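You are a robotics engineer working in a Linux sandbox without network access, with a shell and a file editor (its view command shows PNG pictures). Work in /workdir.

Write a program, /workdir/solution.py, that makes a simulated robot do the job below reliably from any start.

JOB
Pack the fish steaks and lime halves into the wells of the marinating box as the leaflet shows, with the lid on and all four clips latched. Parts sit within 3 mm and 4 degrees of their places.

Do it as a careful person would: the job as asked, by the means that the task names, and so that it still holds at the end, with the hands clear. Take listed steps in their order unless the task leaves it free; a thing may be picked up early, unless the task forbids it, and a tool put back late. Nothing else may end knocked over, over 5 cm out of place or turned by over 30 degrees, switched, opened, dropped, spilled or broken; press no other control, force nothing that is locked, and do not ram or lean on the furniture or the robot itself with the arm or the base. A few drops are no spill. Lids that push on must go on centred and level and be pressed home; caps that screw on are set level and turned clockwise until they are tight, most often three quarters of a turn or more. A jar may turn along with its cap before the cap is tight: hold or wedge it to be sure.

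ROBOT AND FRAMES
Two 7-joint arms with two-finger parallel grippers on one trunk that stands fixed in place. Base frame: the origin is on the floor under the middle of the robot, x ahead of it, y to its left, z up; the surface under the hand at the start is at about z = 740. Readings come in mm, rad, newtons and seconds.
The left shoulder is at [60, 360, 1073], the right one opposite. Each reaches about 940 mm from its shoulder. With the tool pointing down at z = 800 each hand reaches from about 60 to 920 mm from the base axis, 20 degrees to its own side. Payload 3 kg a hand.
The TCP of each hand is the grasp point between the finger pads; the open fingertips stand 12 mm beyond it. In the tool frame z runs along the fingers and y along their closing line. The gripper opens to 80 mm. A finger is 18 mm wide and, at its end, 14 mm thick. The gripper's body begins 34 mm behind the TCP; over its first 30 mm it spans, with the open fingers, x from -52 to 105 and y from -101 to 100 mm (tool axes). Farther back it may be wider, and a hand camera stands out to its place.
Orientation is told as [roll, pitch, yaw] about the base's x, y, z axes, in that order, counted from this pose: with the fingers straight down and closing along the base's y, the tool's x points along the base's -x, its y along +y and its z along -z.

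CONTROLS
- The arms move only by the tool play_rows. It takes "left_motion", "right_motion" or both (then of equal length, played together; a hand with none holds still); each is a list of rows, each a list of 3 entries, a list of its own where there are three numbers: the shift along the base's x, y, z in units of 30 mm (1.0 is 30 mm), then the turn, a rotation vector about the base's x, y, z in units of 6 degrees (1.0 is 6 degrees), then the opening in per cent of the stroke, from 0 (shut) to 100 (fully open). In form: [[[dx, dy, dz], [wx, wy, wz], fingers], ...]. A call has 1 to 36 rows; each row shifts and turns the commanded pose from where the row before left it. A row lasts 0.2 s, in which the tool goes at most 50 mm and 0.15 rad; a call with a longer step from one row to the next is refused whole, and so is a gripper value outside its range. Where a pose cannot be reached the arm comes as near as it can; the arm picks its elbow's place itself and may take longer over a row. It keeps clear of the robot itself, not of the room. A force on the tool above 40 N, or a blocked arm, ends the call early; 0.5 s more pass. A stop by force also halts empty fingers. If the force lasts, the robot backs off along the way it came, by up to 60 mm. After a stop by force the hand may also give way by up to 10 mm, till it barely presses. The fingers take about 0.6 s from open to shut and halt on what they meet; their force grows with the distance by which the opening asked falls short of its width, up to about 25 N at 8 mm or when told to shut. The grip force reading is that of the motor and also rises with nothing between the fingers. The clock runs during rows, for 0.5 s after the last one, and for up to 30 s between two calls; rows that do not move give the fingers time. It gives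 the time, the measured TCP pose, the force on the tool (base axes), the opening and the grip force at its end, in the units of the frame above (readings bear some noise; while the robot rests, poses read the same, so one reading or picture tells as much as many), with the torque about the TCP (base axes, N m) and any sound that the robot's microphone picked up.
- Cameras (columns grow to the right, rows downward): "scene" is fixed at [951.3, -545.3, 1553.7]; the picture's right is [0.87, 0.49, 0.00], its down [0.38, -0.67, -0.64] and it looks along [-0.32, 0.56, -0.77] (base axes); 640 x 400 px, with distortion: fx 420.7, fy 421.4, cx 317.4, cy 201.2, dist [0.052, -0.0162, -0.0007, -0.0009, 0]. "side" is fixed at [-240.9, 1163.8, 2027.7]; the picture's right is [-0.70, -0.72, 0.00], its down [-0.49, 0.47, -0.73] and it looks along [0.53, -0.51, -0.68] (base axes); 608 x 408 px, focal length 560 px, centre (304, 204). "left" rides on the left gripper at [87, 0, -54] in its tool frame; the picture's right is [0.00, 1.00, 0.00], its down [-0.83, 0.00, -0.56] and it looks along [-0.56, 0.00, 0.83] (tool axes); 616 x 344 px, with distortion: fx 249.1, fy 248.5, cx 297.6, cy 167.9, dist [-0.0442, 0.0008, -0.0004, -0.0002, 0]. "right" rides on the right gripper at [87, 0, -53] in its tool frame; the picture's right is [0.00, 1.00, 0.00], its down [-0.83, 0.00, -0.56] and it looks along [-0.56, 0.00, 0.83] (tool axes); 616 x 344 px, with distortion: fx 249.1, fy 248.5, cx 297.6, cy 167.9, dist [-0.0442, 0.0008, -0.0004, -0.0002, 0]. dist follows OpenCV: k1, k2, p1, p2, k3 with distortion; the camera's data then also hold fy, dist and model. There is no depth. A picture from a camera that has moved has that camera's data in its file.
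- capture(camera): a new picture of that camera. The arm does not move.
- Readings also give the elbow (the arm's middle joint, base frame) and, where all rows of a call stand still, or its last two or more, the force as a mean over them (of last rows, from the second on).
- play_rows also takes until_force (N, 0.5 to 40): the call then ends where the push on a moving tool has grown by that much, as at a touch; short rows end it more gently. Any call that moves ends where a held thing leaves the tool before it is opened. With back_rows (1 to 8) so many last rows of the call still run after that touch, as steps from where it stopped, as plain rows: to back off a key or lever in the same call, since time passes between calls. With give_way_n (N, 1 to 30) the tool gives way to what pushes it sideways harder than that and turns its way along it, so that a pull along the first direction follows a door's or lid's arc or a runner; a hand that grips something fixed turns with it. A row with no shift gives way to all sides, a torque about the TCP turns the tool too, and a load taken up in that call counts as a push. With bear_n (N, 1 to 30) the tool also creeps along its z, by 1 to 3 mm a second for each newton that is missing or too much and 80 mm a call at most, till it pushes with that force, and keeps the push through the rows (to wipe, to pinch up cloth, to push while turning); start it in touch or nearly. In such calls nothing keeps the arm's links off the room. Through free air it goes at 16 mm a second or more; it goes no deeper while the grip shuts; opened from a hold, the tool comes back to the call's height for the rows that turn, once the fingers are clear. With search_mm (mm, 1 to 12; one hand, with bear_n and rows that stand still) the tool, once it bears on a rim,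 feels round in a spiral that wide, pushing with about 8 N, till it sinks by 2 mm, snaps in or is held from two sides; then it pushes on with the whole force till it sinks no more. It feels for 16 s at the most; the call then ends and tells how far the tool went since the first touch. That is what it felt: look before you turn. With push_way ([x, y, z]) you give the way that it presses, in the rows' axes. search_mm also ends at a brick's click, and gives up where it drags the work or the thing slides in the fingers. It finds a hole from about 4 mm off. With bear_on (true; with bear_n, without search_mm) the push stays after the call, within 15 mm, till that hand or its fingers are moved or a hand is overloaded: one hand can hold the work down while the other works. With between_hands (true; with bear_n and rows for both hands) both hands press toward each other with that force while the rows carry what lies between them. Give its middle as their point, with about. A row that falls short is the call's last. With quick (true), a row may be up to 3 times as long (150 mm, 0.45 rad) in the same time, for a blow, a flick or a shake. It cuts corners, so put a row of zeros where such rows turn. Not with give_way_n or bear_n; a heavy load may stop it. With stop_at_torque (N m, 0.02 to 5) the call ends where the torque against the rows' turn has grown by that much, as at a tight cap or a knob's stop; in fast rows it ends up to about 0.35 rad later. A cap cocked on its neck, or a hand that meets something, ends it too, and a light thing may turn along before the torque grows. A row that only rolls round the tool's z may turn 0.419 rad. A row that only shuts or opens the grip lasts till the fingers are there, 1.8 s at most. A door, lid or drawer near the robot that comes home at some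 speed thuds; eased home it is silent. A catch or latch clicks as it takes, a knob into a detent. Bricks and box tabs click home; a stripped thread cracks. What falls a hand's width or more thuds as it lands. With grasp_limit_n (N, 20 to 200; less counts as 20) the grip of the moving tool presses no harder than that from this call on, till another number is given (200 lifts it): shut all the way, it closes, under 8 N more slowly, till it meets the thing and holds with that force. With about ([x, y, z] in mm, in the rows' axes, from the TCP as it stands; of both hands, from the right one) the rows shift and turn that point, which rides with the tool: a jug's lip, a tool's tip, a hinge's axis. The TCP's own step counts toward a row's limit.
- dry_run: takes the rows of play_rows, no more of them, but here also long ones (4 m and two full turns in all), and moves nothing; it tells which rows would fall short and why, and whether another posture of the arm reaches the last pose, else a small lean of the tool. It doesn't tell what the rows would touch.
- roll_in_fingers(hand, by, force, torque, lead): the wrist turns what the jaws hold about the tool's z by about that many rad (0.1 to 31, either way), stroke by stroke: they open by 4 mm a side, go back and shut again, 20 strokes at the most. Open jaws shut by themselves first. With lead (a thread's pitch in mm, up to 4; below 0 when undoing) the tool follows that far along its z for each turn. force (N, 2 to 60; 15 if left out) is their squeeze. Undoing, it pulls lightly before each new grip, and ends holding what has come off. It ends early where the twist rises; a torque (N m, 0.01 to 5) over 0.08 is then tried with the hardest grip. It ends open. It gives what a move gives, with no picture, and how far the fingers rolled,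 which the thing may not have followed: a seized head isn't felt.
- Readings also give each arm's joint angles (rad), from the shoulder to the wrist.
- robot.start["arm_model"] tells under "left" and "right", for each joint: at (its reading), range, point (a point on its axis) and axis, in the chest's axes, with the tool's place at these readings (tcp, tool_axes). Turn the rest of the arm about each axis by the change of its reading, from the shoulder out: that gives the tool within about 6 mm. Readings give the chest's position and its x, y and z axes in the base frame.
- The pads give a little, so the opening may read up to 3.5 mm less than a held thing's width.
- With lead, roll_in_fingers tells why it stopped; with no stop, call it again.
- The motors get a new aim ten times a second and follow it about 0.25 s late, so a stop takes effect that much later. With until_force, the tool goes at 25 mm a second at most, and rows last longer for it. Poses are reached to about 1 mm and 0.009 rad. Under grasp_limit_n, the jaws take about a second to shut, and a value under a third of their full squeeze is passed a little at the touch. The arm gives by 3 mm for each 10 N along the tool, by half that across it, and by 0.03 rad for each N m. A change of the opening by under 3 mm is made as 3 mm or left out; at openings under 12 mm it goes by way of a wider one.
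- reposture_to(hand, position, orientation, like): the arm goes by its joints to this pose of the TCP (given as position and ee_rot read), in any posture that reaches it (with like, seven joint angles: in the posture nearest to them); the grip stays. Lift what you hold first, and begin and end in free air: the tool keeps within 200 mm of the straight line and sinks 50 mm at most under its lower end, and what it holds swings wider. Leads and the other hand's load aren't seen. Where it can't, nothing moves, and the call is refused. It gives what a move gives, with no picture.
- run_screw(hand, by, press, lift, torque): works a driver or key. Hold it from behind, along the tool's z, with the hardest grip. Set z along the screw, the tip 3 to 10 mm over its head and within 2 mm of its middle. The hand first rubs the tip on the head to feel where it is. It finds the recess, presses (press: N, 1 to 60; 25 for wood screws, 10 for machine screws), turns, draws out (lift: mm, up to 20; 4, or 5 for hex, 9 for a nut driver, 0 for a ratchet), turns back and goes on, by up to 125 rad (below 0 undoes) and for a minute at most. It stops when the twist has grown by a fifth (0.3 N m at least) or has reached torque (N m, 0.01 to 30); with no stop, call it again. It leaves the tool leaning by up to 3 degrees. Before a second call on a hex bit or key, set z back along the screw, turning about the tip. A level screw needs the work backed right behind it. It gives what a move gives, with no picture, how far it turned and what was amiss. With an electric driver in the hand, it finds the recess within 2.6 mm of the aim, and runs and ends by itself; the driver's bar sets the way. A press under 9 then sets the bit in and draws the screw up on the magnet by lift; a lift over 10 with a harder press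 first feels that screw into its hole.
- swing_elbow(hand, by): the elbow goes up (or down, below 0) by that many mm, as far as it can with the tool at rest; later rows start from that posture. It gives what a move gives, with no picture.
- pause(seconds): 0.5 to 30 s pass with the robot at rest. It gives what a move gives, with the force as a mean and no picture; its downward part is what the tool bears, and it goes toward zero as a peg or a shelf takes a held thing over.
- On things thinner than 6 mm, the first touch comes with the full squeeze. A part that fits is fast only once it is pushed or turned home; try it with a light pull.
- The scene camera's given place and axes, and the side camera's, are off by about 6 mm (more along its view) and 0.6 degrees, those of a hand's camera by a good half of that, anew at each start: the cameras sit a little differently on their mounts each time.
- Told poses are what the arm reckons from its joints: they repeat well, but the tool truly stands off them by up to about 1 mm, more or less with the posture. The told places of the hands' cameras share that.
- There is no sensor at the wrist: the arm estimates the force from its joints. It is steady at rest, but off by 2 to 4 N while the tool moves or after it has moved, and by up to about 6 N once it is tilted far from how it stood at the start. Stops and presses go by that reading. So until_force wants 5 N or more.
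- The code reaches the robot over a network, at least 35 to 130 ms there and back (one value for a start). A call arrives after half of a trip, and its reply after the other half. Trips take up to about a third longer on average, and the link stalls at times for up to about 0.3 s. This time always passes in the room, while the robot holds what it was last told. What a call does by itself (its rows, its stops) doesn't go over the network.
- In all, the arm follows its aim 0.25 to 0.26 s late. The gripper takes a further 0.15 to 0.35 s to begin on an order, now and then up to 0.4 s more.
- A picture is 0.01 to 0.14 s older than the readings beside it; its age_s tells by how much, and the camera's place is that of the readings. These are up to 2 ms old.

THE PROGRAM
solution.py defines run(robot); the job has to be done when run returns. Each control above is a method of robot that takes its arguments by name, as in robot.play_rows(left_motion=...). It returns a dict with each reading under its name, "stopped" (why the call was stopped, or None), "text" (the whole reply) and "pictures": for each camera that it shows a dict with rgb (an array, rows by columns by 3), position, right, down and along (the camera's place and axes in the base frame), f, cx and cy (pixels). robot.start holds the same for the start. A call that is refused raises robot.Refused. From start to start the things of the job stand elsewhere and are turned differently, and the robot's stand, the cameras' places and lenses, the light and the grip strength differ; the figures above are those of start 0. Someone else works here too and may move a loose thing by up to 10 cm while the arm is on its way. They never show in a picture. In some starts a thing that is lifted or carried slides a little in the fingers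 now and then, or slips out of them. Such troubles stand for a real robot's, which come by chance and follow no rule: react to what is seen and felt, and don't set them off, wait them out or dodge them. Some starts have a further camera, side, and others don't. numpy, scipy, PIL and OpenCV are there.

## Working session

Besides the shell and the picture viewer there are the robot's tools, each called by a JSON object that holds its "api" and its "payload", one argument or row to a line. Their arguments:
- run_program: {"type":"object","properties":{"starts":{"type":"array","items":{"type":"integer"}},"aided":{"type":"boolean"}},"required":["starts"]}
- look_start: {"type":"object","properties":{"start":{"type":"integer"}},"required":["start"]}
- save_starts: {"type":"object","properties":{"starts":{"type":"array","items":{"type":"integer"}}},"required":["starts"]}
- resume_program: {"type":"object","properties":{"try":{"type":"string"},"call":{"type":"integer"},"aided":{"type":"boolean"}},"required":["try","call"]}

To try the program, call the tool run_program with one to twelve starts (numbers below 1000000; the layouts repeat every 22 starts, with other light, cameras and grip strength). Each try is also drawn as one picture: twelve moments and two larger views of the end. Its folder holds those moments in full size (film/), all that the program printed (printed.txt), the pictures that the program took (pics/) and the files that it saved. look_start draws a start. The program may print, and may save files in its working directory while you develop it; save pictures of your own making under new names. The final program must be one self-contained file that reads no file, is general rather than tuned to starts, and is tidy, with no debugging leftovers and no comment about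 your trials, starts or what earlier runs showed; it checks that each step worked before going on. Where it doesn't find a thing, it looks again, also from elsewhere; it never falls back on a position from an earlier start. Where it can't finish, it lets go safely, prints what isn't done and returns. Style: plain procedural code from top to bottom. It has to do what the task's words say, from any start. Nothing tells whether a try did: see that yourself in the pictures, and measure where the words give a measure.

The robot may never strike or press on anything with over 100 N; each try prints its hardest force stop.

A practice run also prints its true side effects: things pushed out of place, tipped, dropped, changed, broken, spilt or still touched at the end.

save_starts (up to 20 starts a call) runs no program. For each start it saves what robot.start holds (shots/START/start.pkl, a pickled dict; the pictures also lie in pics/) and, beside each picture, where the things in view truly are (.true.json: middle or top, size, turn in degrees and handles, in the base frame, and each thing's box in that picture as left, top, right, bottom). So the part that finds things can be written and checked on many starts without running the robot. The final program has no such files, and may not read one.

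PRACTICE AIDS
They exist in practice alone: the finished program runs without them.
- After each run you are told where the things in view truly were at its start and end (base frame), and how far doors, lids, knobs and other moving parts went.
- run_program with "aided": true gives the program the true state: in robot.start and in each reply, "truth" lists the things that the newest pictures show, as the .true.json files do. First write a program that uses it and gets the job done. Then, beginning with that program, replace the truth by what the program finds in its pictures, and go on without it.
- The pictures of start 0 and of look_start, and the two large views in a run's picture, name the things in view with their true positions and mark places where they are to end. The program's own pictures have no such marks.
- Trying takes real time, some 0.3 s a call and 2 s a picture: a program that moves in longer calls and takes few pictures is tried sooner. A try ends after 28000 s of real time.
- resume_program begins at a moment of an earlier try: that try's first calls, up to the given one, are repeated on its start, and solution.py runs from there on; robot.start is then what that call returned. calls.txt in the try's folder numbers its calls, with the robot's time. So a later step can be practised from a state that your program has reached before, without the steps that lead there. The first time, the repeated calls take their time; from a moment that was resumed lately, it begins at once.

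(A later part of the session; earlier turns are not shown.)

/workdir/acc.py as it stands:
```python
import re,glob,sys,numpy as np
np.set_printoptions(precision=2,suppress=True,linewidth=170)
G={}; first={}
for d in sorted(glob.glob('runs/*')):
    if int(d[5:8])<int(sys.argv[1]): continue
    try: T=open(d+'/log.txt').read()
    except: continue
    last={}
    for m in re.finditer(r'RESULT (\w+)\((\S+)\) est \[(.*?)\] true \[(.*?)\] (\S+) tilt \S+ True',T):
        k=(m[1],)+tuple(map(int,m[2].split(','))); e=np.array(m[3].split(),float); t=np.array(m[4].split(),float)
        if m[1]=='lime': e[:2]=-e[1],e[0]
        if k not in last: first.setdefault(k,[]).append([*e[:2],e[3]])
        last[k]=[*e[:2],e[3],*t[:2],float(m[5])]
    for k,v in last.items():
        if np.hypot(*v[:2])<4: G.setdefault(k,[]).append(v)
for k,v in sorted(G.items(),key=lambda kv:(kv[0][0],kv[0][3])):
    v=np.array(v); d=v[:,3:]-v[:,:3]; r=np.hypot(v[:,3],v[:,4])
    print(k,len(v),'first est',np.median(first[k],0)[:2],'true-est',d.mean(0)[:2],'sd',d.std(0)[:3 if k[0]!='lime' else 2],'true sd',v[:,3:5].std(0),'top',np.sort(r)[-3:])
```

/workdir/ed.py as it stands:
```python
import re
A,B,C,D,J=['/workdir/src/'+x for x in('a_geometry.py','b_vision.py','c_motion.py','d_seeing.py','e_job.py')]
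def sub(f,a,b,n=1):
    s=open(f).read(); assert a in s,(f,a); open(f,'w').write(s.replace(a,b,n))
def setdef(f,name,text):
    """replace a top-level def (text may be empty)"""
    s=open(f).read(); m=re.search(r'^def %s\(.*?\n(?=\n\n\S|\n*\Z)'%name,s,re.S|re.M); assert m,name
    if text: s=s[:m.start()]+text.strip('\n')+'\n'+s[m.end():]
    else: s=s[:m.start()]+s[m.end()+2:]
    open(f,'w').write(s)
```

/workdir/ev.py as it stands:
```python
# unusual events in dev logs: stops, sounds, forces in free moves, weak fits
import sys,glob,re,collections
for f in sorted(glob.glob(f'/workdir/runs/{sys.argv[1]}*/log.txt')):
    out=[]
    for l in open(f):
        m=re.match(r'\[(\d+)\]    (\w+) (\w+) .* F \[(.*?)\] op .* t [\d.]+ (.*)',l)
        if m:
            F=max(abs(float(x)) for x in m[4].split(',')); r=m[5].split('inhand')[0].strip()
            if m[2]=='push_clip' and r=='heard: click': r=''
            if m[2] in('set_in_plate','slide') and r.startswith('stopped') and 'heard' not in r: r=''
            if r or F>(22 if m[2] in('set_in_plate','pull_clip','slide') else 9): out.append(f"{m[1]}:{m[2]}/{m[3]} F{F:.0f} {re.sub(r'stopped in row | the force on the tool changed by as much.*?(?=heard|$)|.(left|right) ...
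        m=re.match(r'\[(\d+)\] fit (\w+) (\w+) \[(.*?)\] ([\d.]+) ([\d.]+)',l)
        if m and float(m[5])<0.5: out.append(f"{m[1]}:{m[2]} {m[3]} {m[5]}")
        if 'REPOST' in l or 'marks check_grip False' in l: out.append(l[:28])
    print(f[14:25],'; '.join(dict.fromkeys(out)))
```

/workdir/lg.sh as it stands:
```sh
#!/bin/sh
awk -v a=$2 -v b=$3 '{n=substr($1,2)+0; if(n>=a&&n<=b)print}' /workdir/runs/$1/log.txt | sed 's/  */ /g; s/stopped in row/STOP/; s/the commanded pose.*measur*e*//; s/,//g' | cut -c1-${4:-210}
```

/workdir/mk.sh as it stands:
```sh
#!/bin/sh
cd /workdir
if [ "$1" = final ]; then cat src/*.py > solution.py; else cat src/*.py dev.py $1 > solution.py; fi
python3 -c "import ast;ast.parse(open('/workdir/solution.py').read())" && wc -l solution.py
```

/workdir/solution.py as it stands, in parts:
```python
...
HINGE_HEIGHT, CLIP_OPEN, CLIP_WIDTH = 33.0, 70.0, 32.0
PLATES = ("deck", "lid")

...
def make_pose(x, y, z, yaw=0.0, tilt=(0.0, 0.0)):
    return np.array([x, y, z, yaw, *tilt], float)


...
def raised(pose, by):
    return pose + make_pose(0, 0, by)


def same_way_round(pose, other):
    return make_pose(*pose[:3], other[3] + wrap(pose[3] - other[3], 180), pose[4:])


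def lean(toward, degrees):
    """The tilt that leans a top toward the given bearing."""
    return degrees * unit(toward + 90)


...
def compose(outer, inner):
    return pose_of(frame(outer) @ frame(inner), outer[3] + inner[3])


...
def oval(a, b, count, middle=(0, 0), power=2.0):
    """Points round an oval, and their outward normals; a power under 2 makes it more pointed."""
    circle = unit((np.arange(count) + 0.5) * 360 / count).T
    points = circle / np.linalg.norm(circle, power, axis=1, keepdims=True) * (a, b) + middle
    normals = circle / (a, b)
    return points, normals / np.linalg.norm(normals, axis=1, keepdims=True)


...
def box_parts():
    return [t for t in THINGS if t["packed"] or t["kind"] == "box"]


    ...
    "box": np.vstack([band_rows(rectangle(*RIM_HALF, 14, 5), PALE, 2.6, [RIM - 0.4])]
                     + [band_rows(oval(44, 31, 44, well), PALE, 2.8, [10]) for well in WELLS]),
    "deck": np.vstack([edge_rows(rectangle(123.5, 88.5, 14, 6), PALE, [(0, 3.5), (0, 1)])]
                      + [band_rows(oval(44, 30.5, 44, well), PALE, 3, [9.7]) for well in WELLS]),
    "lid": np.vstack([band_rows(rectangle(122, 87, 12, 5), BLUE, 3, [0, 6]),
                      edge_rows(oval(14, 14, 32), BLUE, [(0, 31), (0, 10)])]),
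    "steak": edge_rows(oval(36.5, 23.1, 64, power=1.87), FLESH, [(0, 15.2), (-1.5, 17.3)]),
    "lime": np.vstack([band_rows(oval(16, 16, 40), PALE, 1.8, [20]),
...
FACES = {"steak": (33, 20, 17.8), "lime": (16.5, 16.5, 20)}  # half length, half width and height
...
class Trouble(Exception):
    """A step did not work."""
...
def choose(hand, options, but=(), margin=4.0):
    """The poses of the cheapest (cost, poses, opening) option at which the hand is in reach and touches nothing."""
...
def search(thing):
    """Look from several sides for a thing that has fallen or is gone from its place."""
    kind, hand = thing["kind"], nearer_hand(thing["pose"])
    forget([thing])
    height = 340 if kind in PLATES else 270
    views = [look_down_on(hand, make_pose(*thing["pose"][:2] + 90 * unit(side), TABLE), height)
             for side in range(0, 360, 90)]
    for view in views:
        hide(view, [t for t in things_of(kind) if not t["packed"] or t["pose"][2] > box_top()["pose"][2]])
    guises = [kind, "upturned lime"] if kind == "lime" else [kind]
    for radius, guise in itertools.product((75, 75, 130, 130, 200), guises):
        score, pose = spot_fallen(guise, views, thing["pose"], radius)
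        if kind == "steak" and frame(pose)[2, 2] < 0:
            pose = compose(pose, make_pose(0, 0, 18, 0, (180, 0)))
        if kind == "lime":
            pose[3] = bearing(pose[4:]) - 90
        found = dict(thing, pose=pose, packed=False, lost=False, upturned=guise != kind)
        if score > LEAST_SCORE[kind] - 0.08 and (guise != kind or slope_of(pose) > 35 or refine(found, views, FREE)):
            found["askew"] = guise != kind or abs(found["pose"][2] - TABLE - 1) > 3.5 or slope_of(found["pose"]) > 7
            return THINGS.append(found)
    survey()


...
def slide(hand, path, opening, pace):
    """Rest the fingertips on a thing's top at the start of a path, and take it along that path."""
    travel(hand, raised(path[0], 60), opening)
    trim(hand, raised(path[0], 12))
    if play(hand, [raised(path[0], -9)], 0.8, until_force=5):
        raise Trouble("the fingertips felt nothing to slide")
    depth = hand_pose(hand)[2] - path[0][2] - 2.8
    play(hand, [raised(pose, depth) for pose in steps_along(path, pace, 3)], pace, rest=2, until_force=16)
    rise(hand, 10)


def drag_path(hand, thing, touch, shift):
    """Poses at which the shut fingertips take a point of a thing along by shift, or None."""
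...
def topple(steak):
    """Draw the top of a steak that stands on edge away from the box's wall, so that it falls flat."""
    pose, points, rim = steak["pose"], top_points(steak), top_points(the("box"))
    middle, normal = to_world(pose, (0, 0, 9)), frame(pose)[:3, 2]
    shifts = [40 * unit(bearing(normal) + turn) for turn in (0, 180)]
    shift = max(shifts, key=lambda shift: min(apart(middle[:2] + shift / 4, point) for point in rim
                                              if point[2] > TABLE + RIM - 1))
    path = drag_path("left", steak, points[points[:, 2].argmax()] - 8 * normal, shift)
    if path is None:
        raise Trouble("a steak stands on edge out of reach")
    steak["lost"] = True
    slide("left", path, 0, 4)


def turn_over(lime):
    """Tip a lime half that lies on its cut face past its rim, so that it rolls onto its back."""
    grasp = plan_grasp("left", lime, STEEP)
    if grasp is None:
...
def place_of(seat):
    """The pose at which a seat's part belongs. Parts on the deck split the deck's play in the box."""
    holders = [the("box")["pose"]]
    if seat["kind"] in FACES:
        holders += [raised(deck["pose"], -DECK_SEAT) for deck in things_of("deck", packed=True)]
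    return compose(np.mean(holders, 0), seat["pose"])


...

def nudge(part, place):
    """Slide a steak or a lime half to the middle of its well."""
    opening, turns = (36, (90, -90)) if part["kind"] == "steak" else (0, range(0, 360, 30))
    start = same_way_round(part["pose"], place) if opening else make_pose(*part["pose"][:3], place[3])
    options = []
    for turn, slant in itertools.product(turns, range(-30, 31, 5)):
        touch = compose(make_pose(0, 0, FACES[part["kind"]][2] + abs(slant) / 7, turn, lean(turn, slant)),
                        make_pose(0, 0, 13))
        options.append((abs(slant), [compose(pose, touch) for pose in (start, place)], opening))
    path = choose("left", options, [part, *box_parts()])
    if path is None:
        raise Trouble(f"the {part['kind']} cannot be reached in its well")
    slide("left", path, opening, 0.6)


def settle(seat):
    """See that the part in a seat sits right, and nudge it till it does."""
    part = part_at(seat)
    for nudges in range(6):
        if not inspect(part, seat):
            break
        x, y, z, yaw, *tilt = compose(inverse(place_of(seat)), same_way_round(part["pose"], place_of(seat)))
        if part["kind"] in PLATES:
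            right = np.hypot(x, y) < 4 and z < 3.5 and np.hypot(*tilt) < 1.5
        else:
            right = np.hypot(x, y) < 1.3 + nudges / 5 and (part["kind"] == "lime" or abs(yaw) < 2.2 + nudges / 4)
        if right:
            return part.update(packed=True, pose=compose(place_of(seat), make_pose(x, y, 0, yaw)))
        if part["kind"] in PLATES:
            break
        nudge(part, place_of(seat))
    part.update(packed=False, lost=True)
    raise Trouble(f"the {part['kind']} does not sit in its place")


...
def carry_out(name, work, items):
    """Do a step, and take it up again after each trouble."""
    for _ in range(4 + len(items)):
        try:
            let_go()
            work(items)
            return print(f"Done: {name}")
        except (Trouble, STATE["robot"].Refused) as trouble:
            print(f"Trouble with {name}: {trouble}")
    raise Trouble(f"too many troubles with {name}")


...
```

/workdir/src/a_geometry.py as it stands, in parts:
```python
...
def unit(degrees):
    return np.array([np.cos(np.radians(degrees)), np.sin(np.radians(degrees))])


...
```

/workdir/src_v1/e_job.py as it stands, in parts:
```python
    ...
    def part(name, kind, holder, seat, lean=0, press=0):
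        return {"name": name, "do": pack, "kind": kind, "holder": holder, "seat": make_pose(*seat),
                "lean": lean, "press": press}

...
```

```bash
cd /workdir && cp solution.py solution_v045.py && python3 - <<'E'
exec(open('ed.py').read())
sub(B,'PALE, 2.8, [10])','PALE, 2.8, [10.7])')
sub(B,'PALE, 3, [9.7])','PALE, 3, [9])')
sub(B,'oval(36.5, 23.1, 64','oval(37.2, 23.3, 64')
sub(D,'''    for radius, guise in itertools.product((75, 75, 130, 130, 200), guises):''',
'''    rounds = [(radius, 0.08) for radius in (75, 75, 130, 130, 200)] + [(130, 0.15), (75, 0.2), (130, 0.2)]
    for (radius, leeway), guise in itertools.product(rounds, guises):''')
sub(D,'LEAST_SCORE[kind] - 0.08 and','LEAST_SCORE[kind] - leeway and')
sub(J,'raised(path[0], -9)], 0.8','raised(path[0], -14)], 0.8')
sub(J,'''    path = drag_path("left", steak, points[points[:, 2].argmax()] - 8 * normal, shift)
    if path is None:
        raise Trouble("a steak stands on edge out of reach")
    steak["lost"] = True
    slide("left", path, 0, 4)
''','''    steak["lost"] = True
    for share in (0, 0.1, 0.2, 0.3):
        path = drag_path("left", steak, points[points[:, 2].argmax()] - 8 * normal + (*share * shift, 0), shift)
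        if path:
            return slide("left", path, 0, 4)
    raise Trouble("a steak stands on edge out of reach")
''')
sub(J,'for _ in range(4 + len(items)):','for _ in range(8 + len(items)):')
setdef(J,'nudge','''
def nudge(part, place):
    """Slide a piece of food to the middle of its well, or the deck by its knob to the middle of the box."""
    opening, turns = (36, (90, -90)) if part["kind"] == "steak" else (0, range(0, 360, 30))
    start = same_way_round(part["pose"], place) if opening else make_pose(*part["pose"][:3], place[3])
    top = DECK_KNOB if part["kind"] == "deck" else FACES[part["kind"]][2]
    options = []
    for turn, slant in itertools.product(turns, range(-30, 31, 5)):
        touch = compose(make_pose(0, 0, top + abs(slant) / 7, turn, lean(turn, slant)), make_pose(0, 0, 13))
        options.append((abs(slant), [compose(pose, touch) for pose in (start, place)], opening))
    path = choose("left", options, [part, *box_parts()])
    if path is None:
        raise Trouble(f"the {part['kind']} cannot be reached in its place")
    slide("left", path, opening, 0.6)
''')
sub(J,'''        if part["kind"] in PLATES:
            right = np.hypot(x, y) < 4 and z < 3.5 and np.hypot(*tilt) < 1.5
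        else:
            right = np.hypot(x, y) < 1.3 + nudges / 5 and (part["kind"] == "lime" or abs(yaw) < 2.2 + nudges / 4)
        if right:
            return part.update(packed=True, pose=compose(place_of(seat), make_pose(x, y, 0, yaw)))
        if part["kind"] in PLATES:
            break
        nudge''','''        if part["kind"] in PLATES and (np.hypot(x, y) > 4 or z > 3.5 or np.hypot(*tilt) > 1.5):
            break
        centred = part["kind"] == "lid" or np.hypot(x, y) < 1.1 + (nudges + part["packed"]) / 4
        if centred and (part["kind"] != "steak" or abs(yaw) < 2.2 + nudges / 4):
            return part.update(packed=True, pose=compose(place_of(seat), make_pose(x, y, 0, yaw)))
        nudge''')
sub(A,'''PLATES = ("deck", "lid")''','''DECK_KNOB = 30.0  # its height over the deck's underside
PLATES = ("deck", "lid")''')
E
./mk.sh; python3 chk.py; grep -n "RESULT deck" -B6 runs/042_start6[03]/log.txt | cut -c1-200 | head -40
```

```text
1649 solution.py
unused set()
unused local fit {'unknown'}
runs/042_start60/log.txt-250-[188]    set_in_plate pack l 2 [693.0, 267.4, 793.1] [ 0.   0.  31.8] F [2.8, 1.0, 1.0] op 17.8 29.9 t 341.5  inhand [ 0.6 -0.9 -6.1] yaw -31 tilt 0.0
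runs/042_start60/log.txt-251-[189]    fingers release l 5 [692.8, 267.2, 792.4] [-0.2 -0.1 31.6] F [2.6, 1.9, -0.2] op 31.4 0.0 t 343.4  inhand [ 0.9 -0.8 -5.4] yaw -31 tilt 0.0
runs/042_start60/log.txt-252-[190]    move rise l 4 [693.4, 267.2, 844.4] [-0.2 -0.1 31.6] F [3.5, 0.0, 0.8] op 31.4 0.1 t 344.8  
runs/042_start60/log.txt-253-[191]    move fly l 13 [747.7, 254.0, 916.6] [ -0.1  25.3 -13.5] F [0.8, 1.0, -0.2] op 79.5 0.1 t 348.7  
runs/042_start60/log.txt-254-[192] spot deck 0.71@[692, 266, 0]
runs/042_start60/log.txt-255-[192] fit inspect deck [692.9 267.6 771.2   1.    0.    0. ] 0.93 0.89 ERR [-1.1  0.6 -0.8] -0.0 tilt 0.0
runs/042_start60/log.txt:256:[192] RESULT deck(0,0,32) est [ 0.3  0.8 -0.8 -0.2  0.   0. ] true [0. 1. 0.] 0.0 tilt 0.0 True
runs/042_start60/log.txt-257-[193]    move fly l 3 [747.7, 254.0, 916.6] [ -0.1  25.3 -13.5] F [0.7, 0.8, -0.2] op 79.5 0.0 t 350.4  
runs/042_start60/log.txt-258-[194] spot deck 0.70@[692, 266, 0]
runs/042_start60/log.txt-259-[194] fit inspect deck [692.9 267.6 771.2   1.    0.    0. ] 0.93 0.89 ERR [-1.1  0.6 -0.8] -0.0 tilt 0.0
runs/042_start60/log.txt:260:[194] RESULT deck(0,0,32) est [ 0.3  0.8 -0.8 -0.2  0.   0. ] true [0. 1. 0.] 0.0 tilt 0.0 True
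--
runs/042_start63/log.txt-313-[230]    set_in_plate pack l 2 [702.9, 206.7, 792.9] [  0.    0.1 -73. ] F [1.3, 0.4, 4.1] op 17.6 38.7 t 460.6  inhand [-0.2  0.2 -5.9] yaw -30 tilt 0.0
runs/042_start63/log.txt-314-[231]    fingers release l 5 [702.7, 206.7, 792.9] [  0.    0.2 -73. ] F [1.8, 0.1, 0.4] op 31.6 0.1 t 463.0  inhand [-0.2  0.4 -5.9] yaw -30 tilt 0.0
runs/042_start63/log.txt-315-[232]    move rise l 4 [702.5, 206.9, 844.1] [  0.    0.1 -73. ] F [-0.1, 1.0, -1.0] op 31.6 0.1 t 464.4  
runs/042_start63/log.txt-316-[233]    move fly l 10 [718.6, 153.2, 916.1] [ -0.2  25.2 -72.9] F [-0.2, 1.5, -1.7] op 79.6 0.1 t 467.5  
runs/042_start63/log.txt-317-[234] spot deck 0.71@[702, 206, 76]
runs/042_start63/log.txt-318-[234] fit inspect deck [702.5 207.  771.4  76.8   0.1   0. ] 0.86 0.88 ERR [-0.5 -0.1 -0.6] -0.2 tilt 0.0
runs/042_start63/log.txt:319:[234] RESULT deck(0,0,32) est [ 0.2  0.5 -0.6 -0.4  0.1 -0.1] true [1.  0.2 0. ] 0.0 tilt 0.0 True
runs/042_start63/log.txt-320-[235]    move fly l 3 [718.7, 153.2, 916.2] [ -0.2  25.2 -72.9] F [-0.2, 1.4, -1.8] op 79.6 0.0 t 469.2  
runs/042_start63/log.txt-321-[236] spot deck 0.71@[702, 206, 76]
runs/042_start63/log.txt-322-[236] fit inspect deck [702.6 207.  771.4  76.8   0.1   0. ] 0.86 0.88 ERR [-0.4 -0.1 -0.6] -0.2 tilt 0.0
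runs/042_start63/log.txt:323:[236] RESULT deck(0,0,32) est [ 0.2  0.4 -0.6 -0.4  0.1 -0.1] true [1.  0.2 0. ] 0.0 tilt 0.0 True
```

```bash
cd /workdir && cat > inj3.py <<'E'

_sip = set_in_plate
def set_in_plate(seat):
    if seat["kind"] == "deck":
        seat = dict(seat, pose=seat["pose"] + make_pose(*1.5 * unit(time.time() * 1000 % 360), 0))
    return _sip(seat)
E
./mk.sh inj3.py
```

```text
1655 solution.py
```

{"api": "run_program", "payload": {
  "starts": [66,75,78,79],
  "aided": true
}}

```text
start 66: the program ran to its end; ended at 1218 s after 631 calls; force stops 0; side effects: none; picture: runs/047_start66/film.png
truly, at the start (base frame, mm): steel marinating box middle [741.0, 189.0, 773.0], turned -118.0 degrees; white upper deck middle [608.0, 525.0, 755.0], turned -104.0 degrees; clear box lid middle [931.0, 546.0, 756.0], turned 180.0 degrees; turmeric rubbed fish steak middle [551.0, -108.0, 751.0], turned -30.0 degrees; turmeric rubbed fish steak middle [604.0, -221.0, 751.0], turned -84.0 degrees; turmeric rubbed fish steak middle [663.0, -97.0, 751.0], turned -82.0 degrees; turmeric rubbed fish steak middle [690.0, -285.0, 750.0], turned -174.0 degrees; turmeric rubbed fish steak middle [742.0, -83.0, 751.0], turned -71.0 degrees; turmeric rubbed fish steak middle [681.0, -203.0, 751.0], turned -71.0 degrees; turmeric rubbed fish steak middle [839.0, -38.0, 751.0], turned 168.0 degrees; turmeric rubbed fish steak middle [872.0, -201.0, 751.0], turned 161.0 degrees; lime half middle [521.0, 128.0, 754.0], turned -92.0 degrees; lime half middle [519.0, 60.0, 754.0], turned -92.0 degrees; front box clip middle [633.0, 245.0, 781.0], turned to 70.0 degrees (shut 0.0, open 70.0); small steel dish middle [520.0, 94.0, 744.0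], turned -92.0 degrees; right box clip middle [669.0, 50.0, 781.0], turned to 70.0 degrees (shut 0.0, open 70.0)
truly, at the end (base frame, mm): steel marinating box middle [740.0, 189.0, 773.0], turned -118.0 degrees; white upper deck middle [739.0, 190.0, 787.0], turned -118.0 degrees; clear box lid middle [739.0, 189.0, 816.0], turned -118.0 degrees; turmeric rubbed fish steak middle [735.0, 274.0, 755.0], turned 61.0 degrees; turmeric rubbed fish steak middle [666.0, 145.0, 755.0], turned -118.0 degrees; turmeric rubbed fish steak middle [811.0, 234.0, 755.0], turned 62.0 degrees; turmeric rubbed fish steak middle [811.0, 232.0, 785.0], turned 62.0 degrees; turmeric rubbed fish steak middle [743.0, 105.0, 755.0], turned 61.0 degrees; turmeric rubbed fish steak middle [734.0, 273.0, 785.0], turned 61.0 degrees; turmeric rubbed fish steak middle [667.0, 145.0, 785.0], turned 62.0 degrees; turmeric rubbed fish steak middle [741.0, 105.0, 785.0], turned 62.0 degrees; lime half middle [691.0, 216.0, 786.0], turned 121.0 degrees; lime half middle [787.0, 163.0, 786.0], turned -30.0 degrees
truly, parts that move: front box clip turns from 0 (shut) to 70 (open) degrees: 70 at the start, 0 to 70 on the way, 0 at the end; right box clip turns from 0 (shut) to 70 (open) degrees: 70 at the start, 0 to 70 on the way, 0 at the end; left box clip turns from 0 (shut) to 70 (open) degrees: 70 at the start, 0 to 70 on the way, 0 at the end; back box clip turns from 0 (shut) to 70 (open) degrees: 70 at the start, 0.1 to 70 on the way, 0.1 at the end
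[304] Trouble with the upper steaks: stopped in row 9 (right hand): the held thing left the tool; the commanded
[629] Done: the clips

start 75: the program ran to its end; ended at 1181 s after 632 calls; force stops 0; side effects: none; picture: runs/047_start75/film.png
truly, at the start (base frame, mm): steel marinating box middle [742.0, 191.0, 773.0], turned -168.0 degrees; white upper deck middle [604.0, 485.0, 755.0], turned -173.0 degrees; clear box lid middle [859.0, 515.0, 756.0], turned -95.0 degrees; turmeric rubbed fish steak middle [711.0, -2.0, 749.0], turned 128.0 degrees; turmeric rubbed fish steak middle [517.0, -189.0, 751.0], turned -70.0 degrees; turmeric rubbed fish steak middle [686.0, -311.0, 750.0], turned -154.0 degrees; turmeric rubbed fish steak middle [607.0, -82.0, 751.0], turned -151.0 degrees; turmeric rubbed fish steak middle [783.0, -184.0, 751.0], turned 61.0 degrees; turmeric rubbed fish steak middle [578.0, -304.0, 750.0], turned -22.0 degrees; turmeric rubbed fish steak middle [888.0, -167.0, 749.0], turned 166.0 degrees; turmeric rubbed fish steak middle [791.0, -298.0, 751.0], turned 163.0 degrees; lime half middle [528.0, 137.0, 754.0], turned -100.0 degrees; lime half middle [516.0, 70.0, 754.0], turned -100.0 degrees; right box clip middle [588.0, 159.0, 781.0], turned to 70.0 degrees (shut 0.0, open 70.0); small steel dish middle [522.0, 104.0, 744.0], turned -100.0 degrees; front box clip middle [717.0, 310.0, 781.0], turned to 70.0 degrees (shut 0.0, open 70.0)
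truly, at the end (base frame, mm): steel marinating box middle [706.0, 184.0, 773.0], turned -169.0 degrees; white upper deck middle [707.0, 184.0, 787.0], turned -169.0 degrees; clear box lid middle [706.0, 185.0, 816.0], turned -169.0 degrees; turmeric rubbed fish steak middle [627.0, 211.0, 785.0], turned 11.0 degrees; turmeric rubbed fish steak middle [787.0, 156.0, 755.0], turned 11.0 degrees; turmeric rubbed fish steak middle [770.0, 239.0, 785.0], turned 11.0 degrees; turmeric rubbed fish steak middle [771.0, 241.0, 755.0], turned 10.0 degrees; turmeric rubbed fish steak middle [643.0, 129.0, 755.0], turned 11.0 degrees; turmeric rubbed fish steak middle [626.0, 212.0, 755.0], turned -169.0 degrees; turmeric rubbed fish steak middle [643.0, 129.0, 785.0], turned -170.0 degrees; turmeric rubbed fish steak middle [785.0, 156.0, 785.0], turned -169.0 degrees; lime half middle [697.0, 237.0, 786.0], turned -59.0 degrees; lime half middle [716.0, 130.0, 786.0], turned -104.0 degrees
truly, parts that move: right box clip turns from 0 (shut) to 70 (open) degrees: 70 at the start, 0 to 70 on the way, 0 at the end; front box clip turns from 0 (shut) to 70 (open) degrees: 70 at the start, 0.1 to 70 on the way, 0.1 at the end; back box clip turns from 0 (shut) to 70 (open) degrees: 70 at the start, 0.1 to 70 on the way, 0.1 at the end; left box clip turns from 0 (shut) to 70 (open) degrees: 70 at the start, 0 to 70 on the way, 0 at the end
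[630] Done: the clips

start 78: the program ran to its end; ended at 1119 s after 587 calls; force stops 0; side effects: none; picture: runs/047_start78/film.png
truly, at the start (base frame, mm): steel marinating box middle [630.0, 326.0, 773.0], turned -91.0 degrees; white upper deck middle [560.0, 639.0, 755.0], turned -84.0 degrees; clear box lid middle [848.0, 748.0, 756.0], turned -3.0 degrees; turmeric rubbed fish steak middle [693.0, -39.0, 751.0], turned 86.0 degrees; turmeric rubbed fish steak middle [464.0, -97.0, 751.0], turned 121.0 degrees; turmeric rubbed fish steak middle [630.0, 69.0, 751.0], turned 162.0 degrees; turmeric rubbed fish steak middle [564.0, -141.0, 750.0], turned 82.0 degrees; turmeric rubbed fish steak middle [876.0, -17.0, 749.0], turned 34.0 degrees; turmeric rubbed fish steak middle [579.0, -50.0, 751.0], turned 149.0 degrees; turmeric rubbed fish steak middle [785.0, 261.0, 749.0], turned 56.0 degrees; turmeric rubbed fish steak middle [740.0, 53.0, 751.0], turned -20.0 degrees; lime half middle [480.0, 239.0, 754.0], turned -90.0 degrees; lime half middle [480.0, 171.0, 754.0], turned -90.0 degrees; front box clip middle [508.0, 328.0, 781.0], turned to 70.0 degrees (shut 0.0, open 70.0); left box clip middle [633.0, 483.0, 781.0], turned to 70.0 degrees (shut 0.0, open 70.0); small steel dish middle [480.0, 205.0, 744.0], turned -90.0 degrees
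truly, at the end (base frame, mm): steel marinating box middle [631.0, 325.0, 773.0], turned -91.0 degrees; white upper deck middle [630.0, 323.0, 787.0], turned -92.0 degrees; clear box lid middle [631.0, 324.0, 816.0], turned 89.0 degrees; turmeric rubbed fish steak middle [588.0, 397.0, 785.0], turned -91.0 degrees; turmeric rubbed fish steak middle [590.0, 398.0, 755.0], turned -90.0 degrees; turmeric rubbed fish steak middle [674.0, 395.0, 785.0], turned -91.0 degrees; turmeric rubbed fish steak middle [586.0, 253.0, 755.0], turned 88.0 degrees; turmeric rubbed fish steak middle [670.0, 250.0, 785.0], turned 89.0 degrees; turmeric rubbed fish steak middle [675.0, 396.0, 755.0], turned -92.0 degrees; turmeric rubbed fish steak middle [585.0, 252.0, 785.0], turned 89.0 degrees; turmeric rubbed fish steak middle [672.0, 250.0, 755.0], turned -92.0 degrees; lime half middle [574.0, 324.0, 786.0], turned -121.0 degrees; lime half middle [685.0, 323.0, 786.0], turned -2.0 degrees; left box clip middle [634.0, 458.0, 798.0], turned to 0.0 degrees (shut 0.0, open 70.0); front box clip middle [532.0, 327.0, 798.0], turned to 0.0 degrees (shut 0.0, open 70.0)
truly, parts that move: front box clip turns from 0 (shut) to 70 (open) degrees: 70 at the start, 0 to 70 on the way, 0 at the end; left box clip turns from 0 (shut) to 70 (open) degrees: 70 at the start, 0 to 70 on the way, 0 at the end; back box clip turns from 0 (shut) to 70 (open) degrees: 70 at the start, 0.1 to 70 on the way, 0.1 at the end; right box clip turns from 0 (shut) to 70 (open) degrees: 70 at the start, 0 to 70 on the way, 0 at the end
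[585] Done: the clips

start 79: the program ran to its end; ended at 1025 s after 561 calls; force stops 0; side effects: none; picture: runs/047_start79/film.png
truly, at the start (base frame, mm): steel marinating box middle [630.0, 151.0, 773.0], turned -114.0 degrees; white upper deck middle [530.0, 506.0, 755.0], turned -88.0 degrees; clear box lid middle [850.0, 503.0, 756.0], turned 78.0 degrees; turmeric rubbed fish steak middle [396.0, -108.0, 751.0], turned 126.0 degrees; turmeric rubbed fish steak middle [504.0, -308.0, 750.0], turned 113.0 degrees; turmeric rubbed fish steak middle [505.0, -77.0, 751.0], turned 46.0 degrees; turmeric rubbed fish steak middle [398.0, -357.0, 749.0], turned 92.0 degrees; turmeric rubbed fish steak middle [798.0, -308.0, 749.0], turned 40.0 degrees; turmeric rubbed fish steak middle [600.0, -231.0, 751.0], turned -95.0 degrees; turmeric rubbed fish steak middle [667.0, -81.0, 751.0], turned 63.0 degrees; turmeric rubbed fish steak middle [595.0, -337.0, 749.0], turned 64.0 degrees; lime half middle [424.0, 101.0, 754.0], turned -95.0 degrees; lime half middle [418.0, 34.0, 754.0], turned -95.0 degrees; front box clip middle [518.0, 201.0, 781.0], turned to 70.0 degrees (shut 0.0, open 70.0); steel fish board middle [560.0, -175.0, 741.0], turned -90.0 degrees; back box clip middle [741.0, 102.0, 781.0], turned to 70.0 degrees (shut 0.0, open 70.0)
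truly, at the end (base frame, mm): steel marinating box middle [630.0, 150.0, 773.0], turned -114.0 degrees; white upper deck middle [630.0, 151.0, 787.0], turned -114.0 degrees; clear box lid middle [630.0, 151.0, 816.0], turned 66.0 degrees; turmeric rubbed fish steak middle [620.0, 234.0, 755.0], turned -114.0 degrees; turmeric rubbed fish steak middle [697.0, 200.0, 785.0], turned -113.0 degrees; turmeric rubbed fish steak middle [698.0, 201.0, 755.0], turned -114.0 degrees; turmeric rubbed fish steak middle [638.0, 66.0, 755.0], turned 66.0 degrees; turmeric rubbed fish steak middle [639.0, 69.0, 785.0], turned 67.0 degrees; turmeric rubbed fish steak middle [621.0, 234.0, 785.0], turned 67.0 degrees; turmeric rubbed fish steak middle [561.0, 101.0, 755.0], turned 66.0 degrees; turmeric rubbed fish steak middle [562.0, 102.0, 785.0], turned 66.0 degrees; lime half middle [580.0, 173.0, 786.0], turned 106.0 degrees; lime half middle [680.0, 129.0, 786.0], turned -14.0 degrees
truly, parts that move: front box clip turns from 0 (shut) to 70 (open) degrees: 70 at the start, 0.1 to 70 on the way, 0.1 at the end; back box clip turns from 0 (shut) to 70 (open) degrees: 70 at the start, 0.1 to 70 on the way, 0.1 at the end; right box clip turns from 0 (shut) to 70 (open) degrees: 70 at the start, 0 to 70 on the way, 0 at the end; left box clip turns from 0 (shut) to 70 (open) degrees: 70 at the start, 0 to 70 on the way, 0 at the end
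[559] Done: the clips
```

```bash
cd /workdir; grep -h "RESULT deck" runs/047*/log.txt; python3 acc.py 47; python3 acc3.py 47; for d in runs/047*; do grep -c "slide nudge" $d/log.txt; done; python3 ev.py 047; python3 lf.py 047; grep -A12 -m1 "RESULT deck" runs/047_start78/log.txt | cut -c1-220
```

```text
[222] RESULT deck(0,0,32) est [ 1.2  0.4 -0.  -0.1  0.1  0.1] true [ 1.4 -0.4  0. ] 0.0 tilt 0.0 True
[229] RESULT deck(0,0,32) est [ 0.9  0.4  0.2 -0.1  0.1 -0. ] true [ 1.4 -0.4  0. ] 0.0 tilt 0.0 True
[231] RESULT deck(0,0,32) est [ 1.   0.5  0.3 -0.1  0.2 -0. ] true [ 1.4 -0.4  0. ] 0.0 tilt 0.0 True
[219] RESULT deck(0,0,32) est [-1.3 -0.7  0.   0.1 -0.   0.1] true [-2.   0.4  0. ] 0.0 tilt 0.0 True
[226] RESULT deck(0,0,32) est [-1.3 -0.6 -0.   0.1  0.   0. ] true [-2.   0.4  0. ] 0.0 tilt 0.0 True
[233] RESULT deck(0,0,32) est [ 0.6 -0.7 -0.1  0.1 -0.1  0. ] true [0. 0. 0.] 0.0 tilt 0.0 True
[235] RESULT deck(0,0,32) est [ 0.6 -0.7 -0.   0.1 -0.   0. ] true [0. 0. 0.] 0.0 tilt 0.0 True
[182] RESULT deck(0,0,32) est [-0.7  0.7  0.3 -0.2  0.3  0.1] true [-1.  1.  0.] 0.0 tilt 0.0 True
[184] RESULT deck(0,0,32) est [-0.7  0.8  0.2 -0.2  0.3  0.1] true [-1.  1.  0.] 0.0 tilt 0.0 True
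[207] RESULT deck(0,0,32) est [ 0.7 -0.5 -0.3  0.  -0.1  0.1] true [ 1.3 -0.5  0. ] 0.0 tilt 0.0 True
[209] RESULT deck(0,0,32) est [ 0.7 -0.5 -0.2  0.  -0.1  0.1] true [ 1.3 -0.5  0. ] 0.0 tilt 0.0 True
('deck', 0, 0, 32) 4 first est [ 0.   -0.05] true-est [ 0.02 -0.  ] sd [0.49 0.58 0.11] true sd [0.99 0.59] top [1.39 1.41 1.46]
('lid', 0, 0, 60) 4 first est [0.4 0.6] true-est [-0.57  0.17] sd [0.58 0.43 0.14] true sd [0.54 0.62] top [1.   1.02 1.46]
('lime', 0, 55, 36) 4 first est [ 0.05 -0.25] true-est [-0.05  0.1 ] sd [0.88 0.33] true sd [1.31 0.92] top [0.41 1.6  2.9 ]
('lime', 0, -55, 36) 4 first est [0.   0.05] true-est [0.05 0.13] sd [0.68 0.2 ] true sd [0.54 0.19] top [0.41 0.6  0.9 ]
('steak', 73, 43, 6) 4 first est [-0.05  0.2 ] true-est [0.2  0.22] sd [0.36 0.47 0.66] true sd [0.54 0.7 ] top [0.92 1.   1.33]
('steak', 73, -43, 6) 4 first est [ 1.05 -0.1 ] true-est [-0.1  0.5] sd [0.2  0.54 0.68] true sd [0.54 0.23] top [1.02 1.08 1.39]
('steak', -73, 43, 6) 4 first est [-0.3 -0.2] true-est [ 0.25 -0.45] sd [0.38 0.57 0.36] true sd [0.63 0.15] top [0.45 0.86 1.08]
('steak', -73, -43, 6) 4 first est [-0.05  0.3 ] true-est [ 0.15 -0.07] sd [0.57 0.45 0.59] true sd [0.78 0.87] top [1.12 1.21 1.68]
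('steak', 73, 43, 36) 4 first est [-0.3  -0.95] true-est [0.23 0.25] sd [0.47 0.57 0.4 ] true sd [0.4  0.61] top [0.71 0.98 1.  ]
('steak', 73, -43, 36) 4 first est [-0.4  0.7] true-est [-0.28  0.5 ] sd [0.81 0.32 0.32] true sd [0.83 0.27] top [0.92 1.2  2.14]
('steak', -73, 43, 36) 4 first est [ 0.15 -0.75] true-est [0.15 0.03] sd [0.5  0.56 0.52] true sd [0.54 0.61] top [0.92 1.   1.02]
('steak', -73, -43, 36) 4 first est [-0.55  0.7 ] true-est [0.28 0.22] sd [0.69 0.33 1.08] true sd [0.86 0.48] top [0.64 1.22 1.92]
047_start66 [0.2 0.5 0.  0.2 0.5 1.  1.  1. ] change [-1.   0.  -1.5  0.  -1.8 -0.5 -1.5 -0.5 -2.   0. ]
047_start75 [ 0.   0.2 -0.2  0.2  0.   0.   0.   0. ] change [-36.   -7.    0.8   0.2   0.5  -0.5   0.5  -0.5   1.    0. ]
047_start78 [ 0.2 -0.5 -0.8 -1.2 -1.  -1.5 -1.  -1. ] change [ 1.  -1.  -0.5 -0.2 -1.  -0.2 -0.5  0.   0.  -1. ]
047_start79 [-0.5  0.5  0.2  0.2  0.   0.   1.   1. ] change [ 0.  -1.  -0.2  0.  -0.5  1.   0.   1.  -1.   0. ]
[ 0.    0.19 -0.19 -0.12 -0.12 -0.12  0.25  0.25 -0.38  0.   -0.69 -0.06 -0.38  0.   -0.5  -0.25]
[0.31 0.41 0.37 0.65 0.54 0.89 0.83 0.83 0.8  0.18 0.82 0.62 0.74 0.61 1.12 0.43]
10
14
12
4
047_start66 84:check_box box 0.49; 116:put_aside/fetch F0 8 :; 158:put_aside/fetch F2 8 :; 250:move/trim F10 ; 251:move/trim F12 ; 252:move/trim F14 ; 304:move/fly F1 9 : the held thing left the tool; the commanded po; 369:put_aside/fetch F0 8 :; 405:put_aside/fetch F1 7 :; 446:put_aside/fetch F0 8 :
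047_start75 106:put_aside/fetch F1 8 :; 156:put_aside/fetch F2 8 :; 308:put_aside/fetch F3 8 :; 549:fingers/release F1 heard: click
047_start78 [197] marks check_grip False; [200] marks check_grip False
047_start79 133:put_aside/fetch F2 8 :; 274:put_aside/fetch F2 8 :; 312:put_aside/fetch F3 8 :; 353:put_aside/fetch F2 8 :
047_start66 frame 9 located 4 matched 1 of 5 shift px [23.6 23.6]
047_start75 frame 11 located 124 matched 333 of 363 shift px [0.  0.1]
047_start78 frame 11 located 126 matched 304 of 337 shift px [0.  0.1]
047_start79 frame 11 located 137 matched 187 of 331 shift px [0.  0.1]
[182] RESULT deck(0,0,32) est [-0.7  0.7  0.3 -0.2  0.3  0.1] true [-1.  1.  0.] 0.0 tilt 0.0 True
[183]    move fly l 3 [657.3, 276.4, 916.5] [  0.1  25.  -60.9] F [0.1, -1.0, -0.1] op 80.0 0.0 t 343.6  
[184] spot deck 0.73@[629, 325, 88]
[184] fit inspect deck [628.9 324.5 772.2  88.6  -0.1   0.3] 0.82 0.90 ERR [-0.1 -0.5  0.2] -0.4 tilt 0.0
[184] RESULT deck(0,0,32) est [-0.7  0.8  0.2 -0.2  0.3  0.1] true [-1.  1.  0.] 0.0 tilt 0.0 True
[184] PRINT Done: the deck
[185]    move fly l 3 [657.3, 276.7, 934.6] [  0.1  25.  -60.9] F [1.5, -1.8, 0.4] op 80.0 0.1 t 345.3  
[186] spot box 0.65@[629, 325, 88]
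[186] fit check_box deck [628.8 324.6 772.   88.6   0.    0. ] 0.82 0.92 ERR [-0.2 -0.4  0. ] -0.4 tilt 0.0
[187]    move fly l 11 [507.5, 190.7, 853.7] [  0.1  25.  -60.9] F [2.2, -1.1, 0.2] op 80.0 0.1 t 348.7  
[188] spot lime 1.00@[480, 170, 0] 0.99@[480, 238, 0]
[188] fit confirm lime [479.5 238.6 744.   38.6   0.    0. ] 1.00 1.00 ERR [-0.5 -0.4  0. ] -0.0 tilt 0.0
[189]    move fly l 19 [479.4, 239.4, 788.9] [  -0.1   -0.1 -150. ] F [1.1, -1.7, -1.0] op 48.0 0.0 t 353.8  
```

```bash
cd /workdir && ./lg.sh 047_start66 243 258 200; echo; ./lg.sh 047_start78 194 215 200; grep "RESULT lime" runs/047_start78/log.txt
```

```text
[243] move fly l 25 [694.0 215.3 843.8] [ -0.7 -0.1 152.3] F [-1.9 0.2 -0.8] op 33.3 13.5 t 472.1 inhand [-0.2 0.4 -9.8] yaw -31 tilt 1.0
[244] marks check_grip True [ 1.3 -0.7 1.2 0.3] ERR [ 1.4 -0.3 1.9] 0.0 tilt 1.0
[244] fit check_box deck [741.7 190.7 772. 62.2 0. 0. ] 0.94 0.68 ERR [-0.3 0.7 0. ] 0.2 tilt 0.0
[245] move trim l 2 [692.1 216.0 844.0] [ -0.2 -0.3 151.8] F [-1.3 1.6 2.4] op 33.3 13.5 t 473.5 inhand [ 0. 0.1 -10. ] yaw -31 tilt 0.0
[246] move hover_over l 10 [690.7 216.3 803.7] [ -0.7 -0.2 152.3] F [-0.5 0.3 1.1] op 33.3 14.0 t 476.1 inhand [ 0.5 0.7 -9.7] yaw -31 tilt 1.0
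[247] marks check_grip True [-0. -0.1 -0. -0.3] ERR [ 2.1 -0.4 1.7] 0.0 tilt 1.0
[248] move trim l 2 [691.8 216.6 804.3] [ 0. 0.1 152.4] F [-0.4 0.2 -0.2] op 33.3 13.9 t 477.5 inhand [ 0.4 0.9 -10.3] yaw -31 tilt 0.0
[249] set_in_food pack l 7 [692.3 216.5 795.8] [ -0.7 -0.1 152.3] F [-0.7 1.9 5.9] op 33.3 13.2 t 479.4 inhand [ 0. 0.7 -9.8] yaw -31 tilt 1.0
[250] move trim l 2 [692.3 216.5 795.6] [ -0.3 -0.1 152.3] F [0.7 0.9 9.5] op 33.3 13.9 t 480.4 inhand [ 0. 0.6 -9.6] yaw -31 tilt 0.0
[251] move trim l 2 [692.2 216.5 795.6] [ -0.4 -0.1 152.3] F [0.0 1.1 11.6] op 33.3 13.1 t 481.4 inhand [-0.1 0.6 -9.6] yaw -31 tilt 0.0
[252] move trim l 2 [692.0 216.3 795.6] [ -0.7 -0.1 152.8] F [0.8 0.2 14.1] op 33.3 13.8 t 482.3 inhand [-0.2 0.4 -9.6] yaw -31 tilt 1.0
[253] fingers release l 5 [691.9 216.4 795.8] [ -0.7 -0.1 152.8] F [-1.1 0.5 2.4] op 41.2 0.0 t 484.8 inhand [ 0.6 0.9 -9.8] yaw -31 tilt 0.0
[254] move rise l 4 [689.8 216.2 836.6] [ -0.2 -0.3 152.9] F [-1.9 -0.6 0.0] op 41.2 0.1 t 486.1 
[255] move fly l 20 [678.3 160.6 842.4] [ 0.3 24.6 -102.3] F [2.2 -0.3 0.1] op 79.9 0.1 t 491.1 
[256] fit check_box deck [741.6 190.4 772. 62.2 0. 0. ] 0.88 0.72 ERR [0.6 0.4 0. ] 0.2 tilt 0.0
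[256] spot lime 0.96@[690 215 0]
[256] fit inspect lime [691.7 216.4 776. 193.2 0. 0. ] 0.97 1.00 ERR [0.7 0.4 0. ] 0.0 tilt 0.0
[256] RESULT lime(05536) est [ 1.5 -0.3 0. 27.7 0. 0. ] true [0.7 1.8 0. ] 60.0 tilt 0.0 True
[257] move fly l 10 [688.8 216.0 862.4] [ 0.2 -0.3 -87.9] F [-0.9 -0.3 -0.1] op 0.0 34.6 t 494.7 
[258] move trim l 6 [691.5 216.5 820.5] [ 0.2 -0.3 -87.9] F [-1.3 0.8 -0.5] op 0.0 34.9 t 496.4 

[195] move pick l 7 [480.7 238.8 844.5] [ -0.1 -0.1 -150. ] F [1.0 -0.1 -1.5] op 34.2 7.5 t 361.5 inhand [-0.4 -0. -8.5] yaw 60 tilt 0.0
[196] move fly l 11 [575.0 325.5 844.2] [ 0. -0.2 179.1] F [0.5 -0.9 0.0] op 34.2 7.2 t 364.4 inhand [-0. -0.5 -8.2] yaw 60 tilt 0.0
[197] marks check_grip False [0. 0. 0. 0.] ERR [-0.5 -0.1 -0.7] -0.0 tilt 0.0
[197] fit check_grip lime [ 571.3 325.6 824.1 -158.3 -0.1 0.1] 0.68 0.85 ERR [-3.7 -0.4 -1.9] -0.0 tilt 0.0
[197] fit check_grip lime [ 571.2 325.6 824.1 -193.8 -0.1 0.1] 0.68 0.85 ERR [-3.8 -0.4 -1.9] -0.0 tilt 0.0
[197] fit check_grip lime [ 571.1 325.5 824. -173.8 -0.1 0.1] 0.70 0.84 ERR [-3.9 -0.5 -2. ] -0.0 tilt 0.0
[197] fit check_grip lime [ 571.2 325.6 824.1 -180. -0.1 0.1] 0.70 0.83 ERR [-3.8 -0.3 -1.9] -0.0 tilt 0.0
[197] fit check_box deck [628.8 324.3 772. 88.6 0. 0. ] 0.86 0.68 ERR [-0.2 -0.7 0. ] -0.4 tilt 0.0
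[198] move trim l 2 [578.0 325.6 843.8] [ 0. -0.3 178.6] F [0.7 -0.8 -0.9] op 34.2 7.2 t 366.0 inhand [-0. -0.4 -8.8] yaw 59 tilt 0.0
[199] move hover_over l 9 [578.4 326.1 806.5] [ -0.2 0.2 178.6] F [0.4 -1.9 -0.5] op 34.2 7.0 t 368.4 inhand [ 0.4 0.1 -8.5] yaw 59 tilt 0.0
[200] marks check_grip False [0. 0. 0. 0.] ERR [-3.4 0.2 -1.8] -0.0 tilt 0.0
[200] fit check_grip lime [ 575.1 326.3 786.5 -159.9 0.1 -0.3] 0.57 0.85 ERR [-3. 0.3 -1.5] -0.0 tilt 0.0
[200] fit check_grip lime [ 574.8 326.3 786.3 -167.4 0.1 -0.3] 0.54 0.85 ERR [-3.2 0.3 -1.7] -0.0 tilt 0.0
[200] fit check_grip lime [ 575. 326.3 786.4 -145.3 0.1 -0.3] 0.57 0.83 ERR [-3.1 0.3 -1.6] -0.0 tilt 0.0
[200] fit check_grip lime [ 575.1 326.3 786.5 -177.5 0.1 -0.3] 0.56 0.85 ERR [-3. 0.3 -1.5] -0.0 tilt 0.0
[201] move trim l 2 [577.4 326.1 805.3] [ 0. -0.3 178.5] F [0.6 -1.8 -0.6] op 34.2 7.1 t 369.8 inhand [ 0.4 0.1 -8.3] yaw 59 tilt 0.0
[202] move trim l 2 [577.7 324.9 806.3] [ 0. -0.3 178.6] F [0.9 -2.0 -0.4] op 34.2 7.5 t 370.9 inhand [-0.3 -0.1 -8.3] yaw 59 tilt 0.0
[203] set_in_food pack l 7 [577.9 325.7 796.2] [ -0.1 0. 178.9] F [1.5 -2.8 0.4] op 34.2 7.5 t 372.8 inhand [-0.1 -0.3 -8.2] yaw 60 tilt 0.0
[204] fingers release l 5 [577.8 325.7 796.2] [ -0.1 0. 178.9] F [1.5 -2.8 0.5] op 42.2 0.1 t 374.8 inhand [ -0.2 -0.3 -10.2] yaw 60 tilt 0.0
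[205] move rise l 4 [577.4 325.4 844.0] [ -0.1 0. 179. ] F [0.5 -0.8 0.0] op 42.2 0.0 t 376.3 
[206] move fly l 18 [573.0 269.6 848.8] [ 0. 25.2 -91.2] F [1.7 0.5 0.2] op 80.0 0.0 t 381.1 
[207] fit check_box deck [629. 324.4 772. 88.7 0. 0. ] 0.86 0.65 ERR [ 0. -0.6 0. ] -0.3 tilt 0.0
[207] spot lime 0.95@[578 325 0]
[207] fit inspect lime [577.8 325.9 776. 192.8 0. 0. ] 1.00 1.00 ERR [-0.2 -0.1 0. ] -0.0 tilt 0.0
[207] RESULT lime(05536) est [-3.3 -0. -0. 1.2 0. 0. ] true [-1. -3. 0.] -30.0 tilt 0.0 True
[208] move fly l 10 [577.9 325.3 868.6] [ 0.3 0. -91.2] F [1.1 0.4 -0.8] op 0.0 15.7 t 384.9 
[209] move trim l 6 [577.7 325.2 821.2] [ -0.3 0.3 -91.2] F [0.2 0.4 0.0] op 0.0 15.6 t 386.7 
[210] move trim l 2 [578.2 326.7 821.2] [ -0.1 -0.1 -91.2] F [0.4 -0.6 0.2] op 0.0 15.6 t 387.7 
[211] slide nudge l 34 [578.0 326.9 808.0] [ -0.1 -0.1 -91.2] F [-0.2 -0.4 0.8] op 0.0 15.9 t 392.3 STOP 20 (left hand): the force on the tool changed by as much as was asked; the 
[212] slide nudge l 13 [576.1 325.5 807.7] [ 0.2 -0.1 -91.2] F [1.5 -0.9 4.8] op 0.0 15.5 t 395.4 
[213] move rise l 5 [574.1 325.7 843.4] [ -0.1 -0.2 -91.2] F [0.4 -0.9 -0.8] op 0.0 15.8 t 397.1 
[214] move fly l 10 [573.2 269.6 848.8] [ 0.1 24.9 -91. ] F [1.2 -1.0 0.3] op 79.8 0.1 t 400.3 
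[215] fit check_box deck [629. 324.4 772. 88.7 0. 0. ] 0.86 0.65 ERR [ 0. -0.6 0. ] -0.3 tilt 0.0
[215] spot lime 0.95@[574 323 0]
[215] fit inspect lime [573.6 324.9 776. 199.4 0. 0. ] 1.00 1.00 ERR [-0.4 -0.1 0. ] -0.0 tilt 0.0
[215] RESULT lime(05536) est [ 0.9 0.9 -0. 1.2 0. 0. ] true [-2.1 1. 0. ] -30.0 tilt 0.0 True
[207] RESULT lime(0,55,36) est [-3.3 -0.  -0.   1.2  0.   0. ] true [-1. -3.  0.] -30.0 tilt 0.0 True
[215] RESULT lime(0,55,36) est [ 0.9  0.9 -0.   1.2  0.   0. ] true [-2.1  1.   0. ] -30.0 tilt 0.0 True
[237] RESULT lime(0,-55,36) est [ 0.  -0.3  0.   1.2  0.   0. ] true [-0.9 -0.   0. ] -90.0 tilt 0.0 True
[239] RESULT lime(0,55,36) est [ 1.   1.1 -0.   1.2  0.   0. ] true [-2.1  1.   0. ] -30.0 tilt 0.0 True
[247] RESULT lime(0,55,36) est [ 1.4  0.8 -0.   1.2  0.   0. ] true [-2.1  2.   0. ] -30.0 tilt 0.0 True
[249] RESULT lime(0,-55,36) est [-0.1 -0.2  0.   1.2  0.   0. ] true [-0.9 -0.   0. ] -90.0 tilt 0.0 True
```

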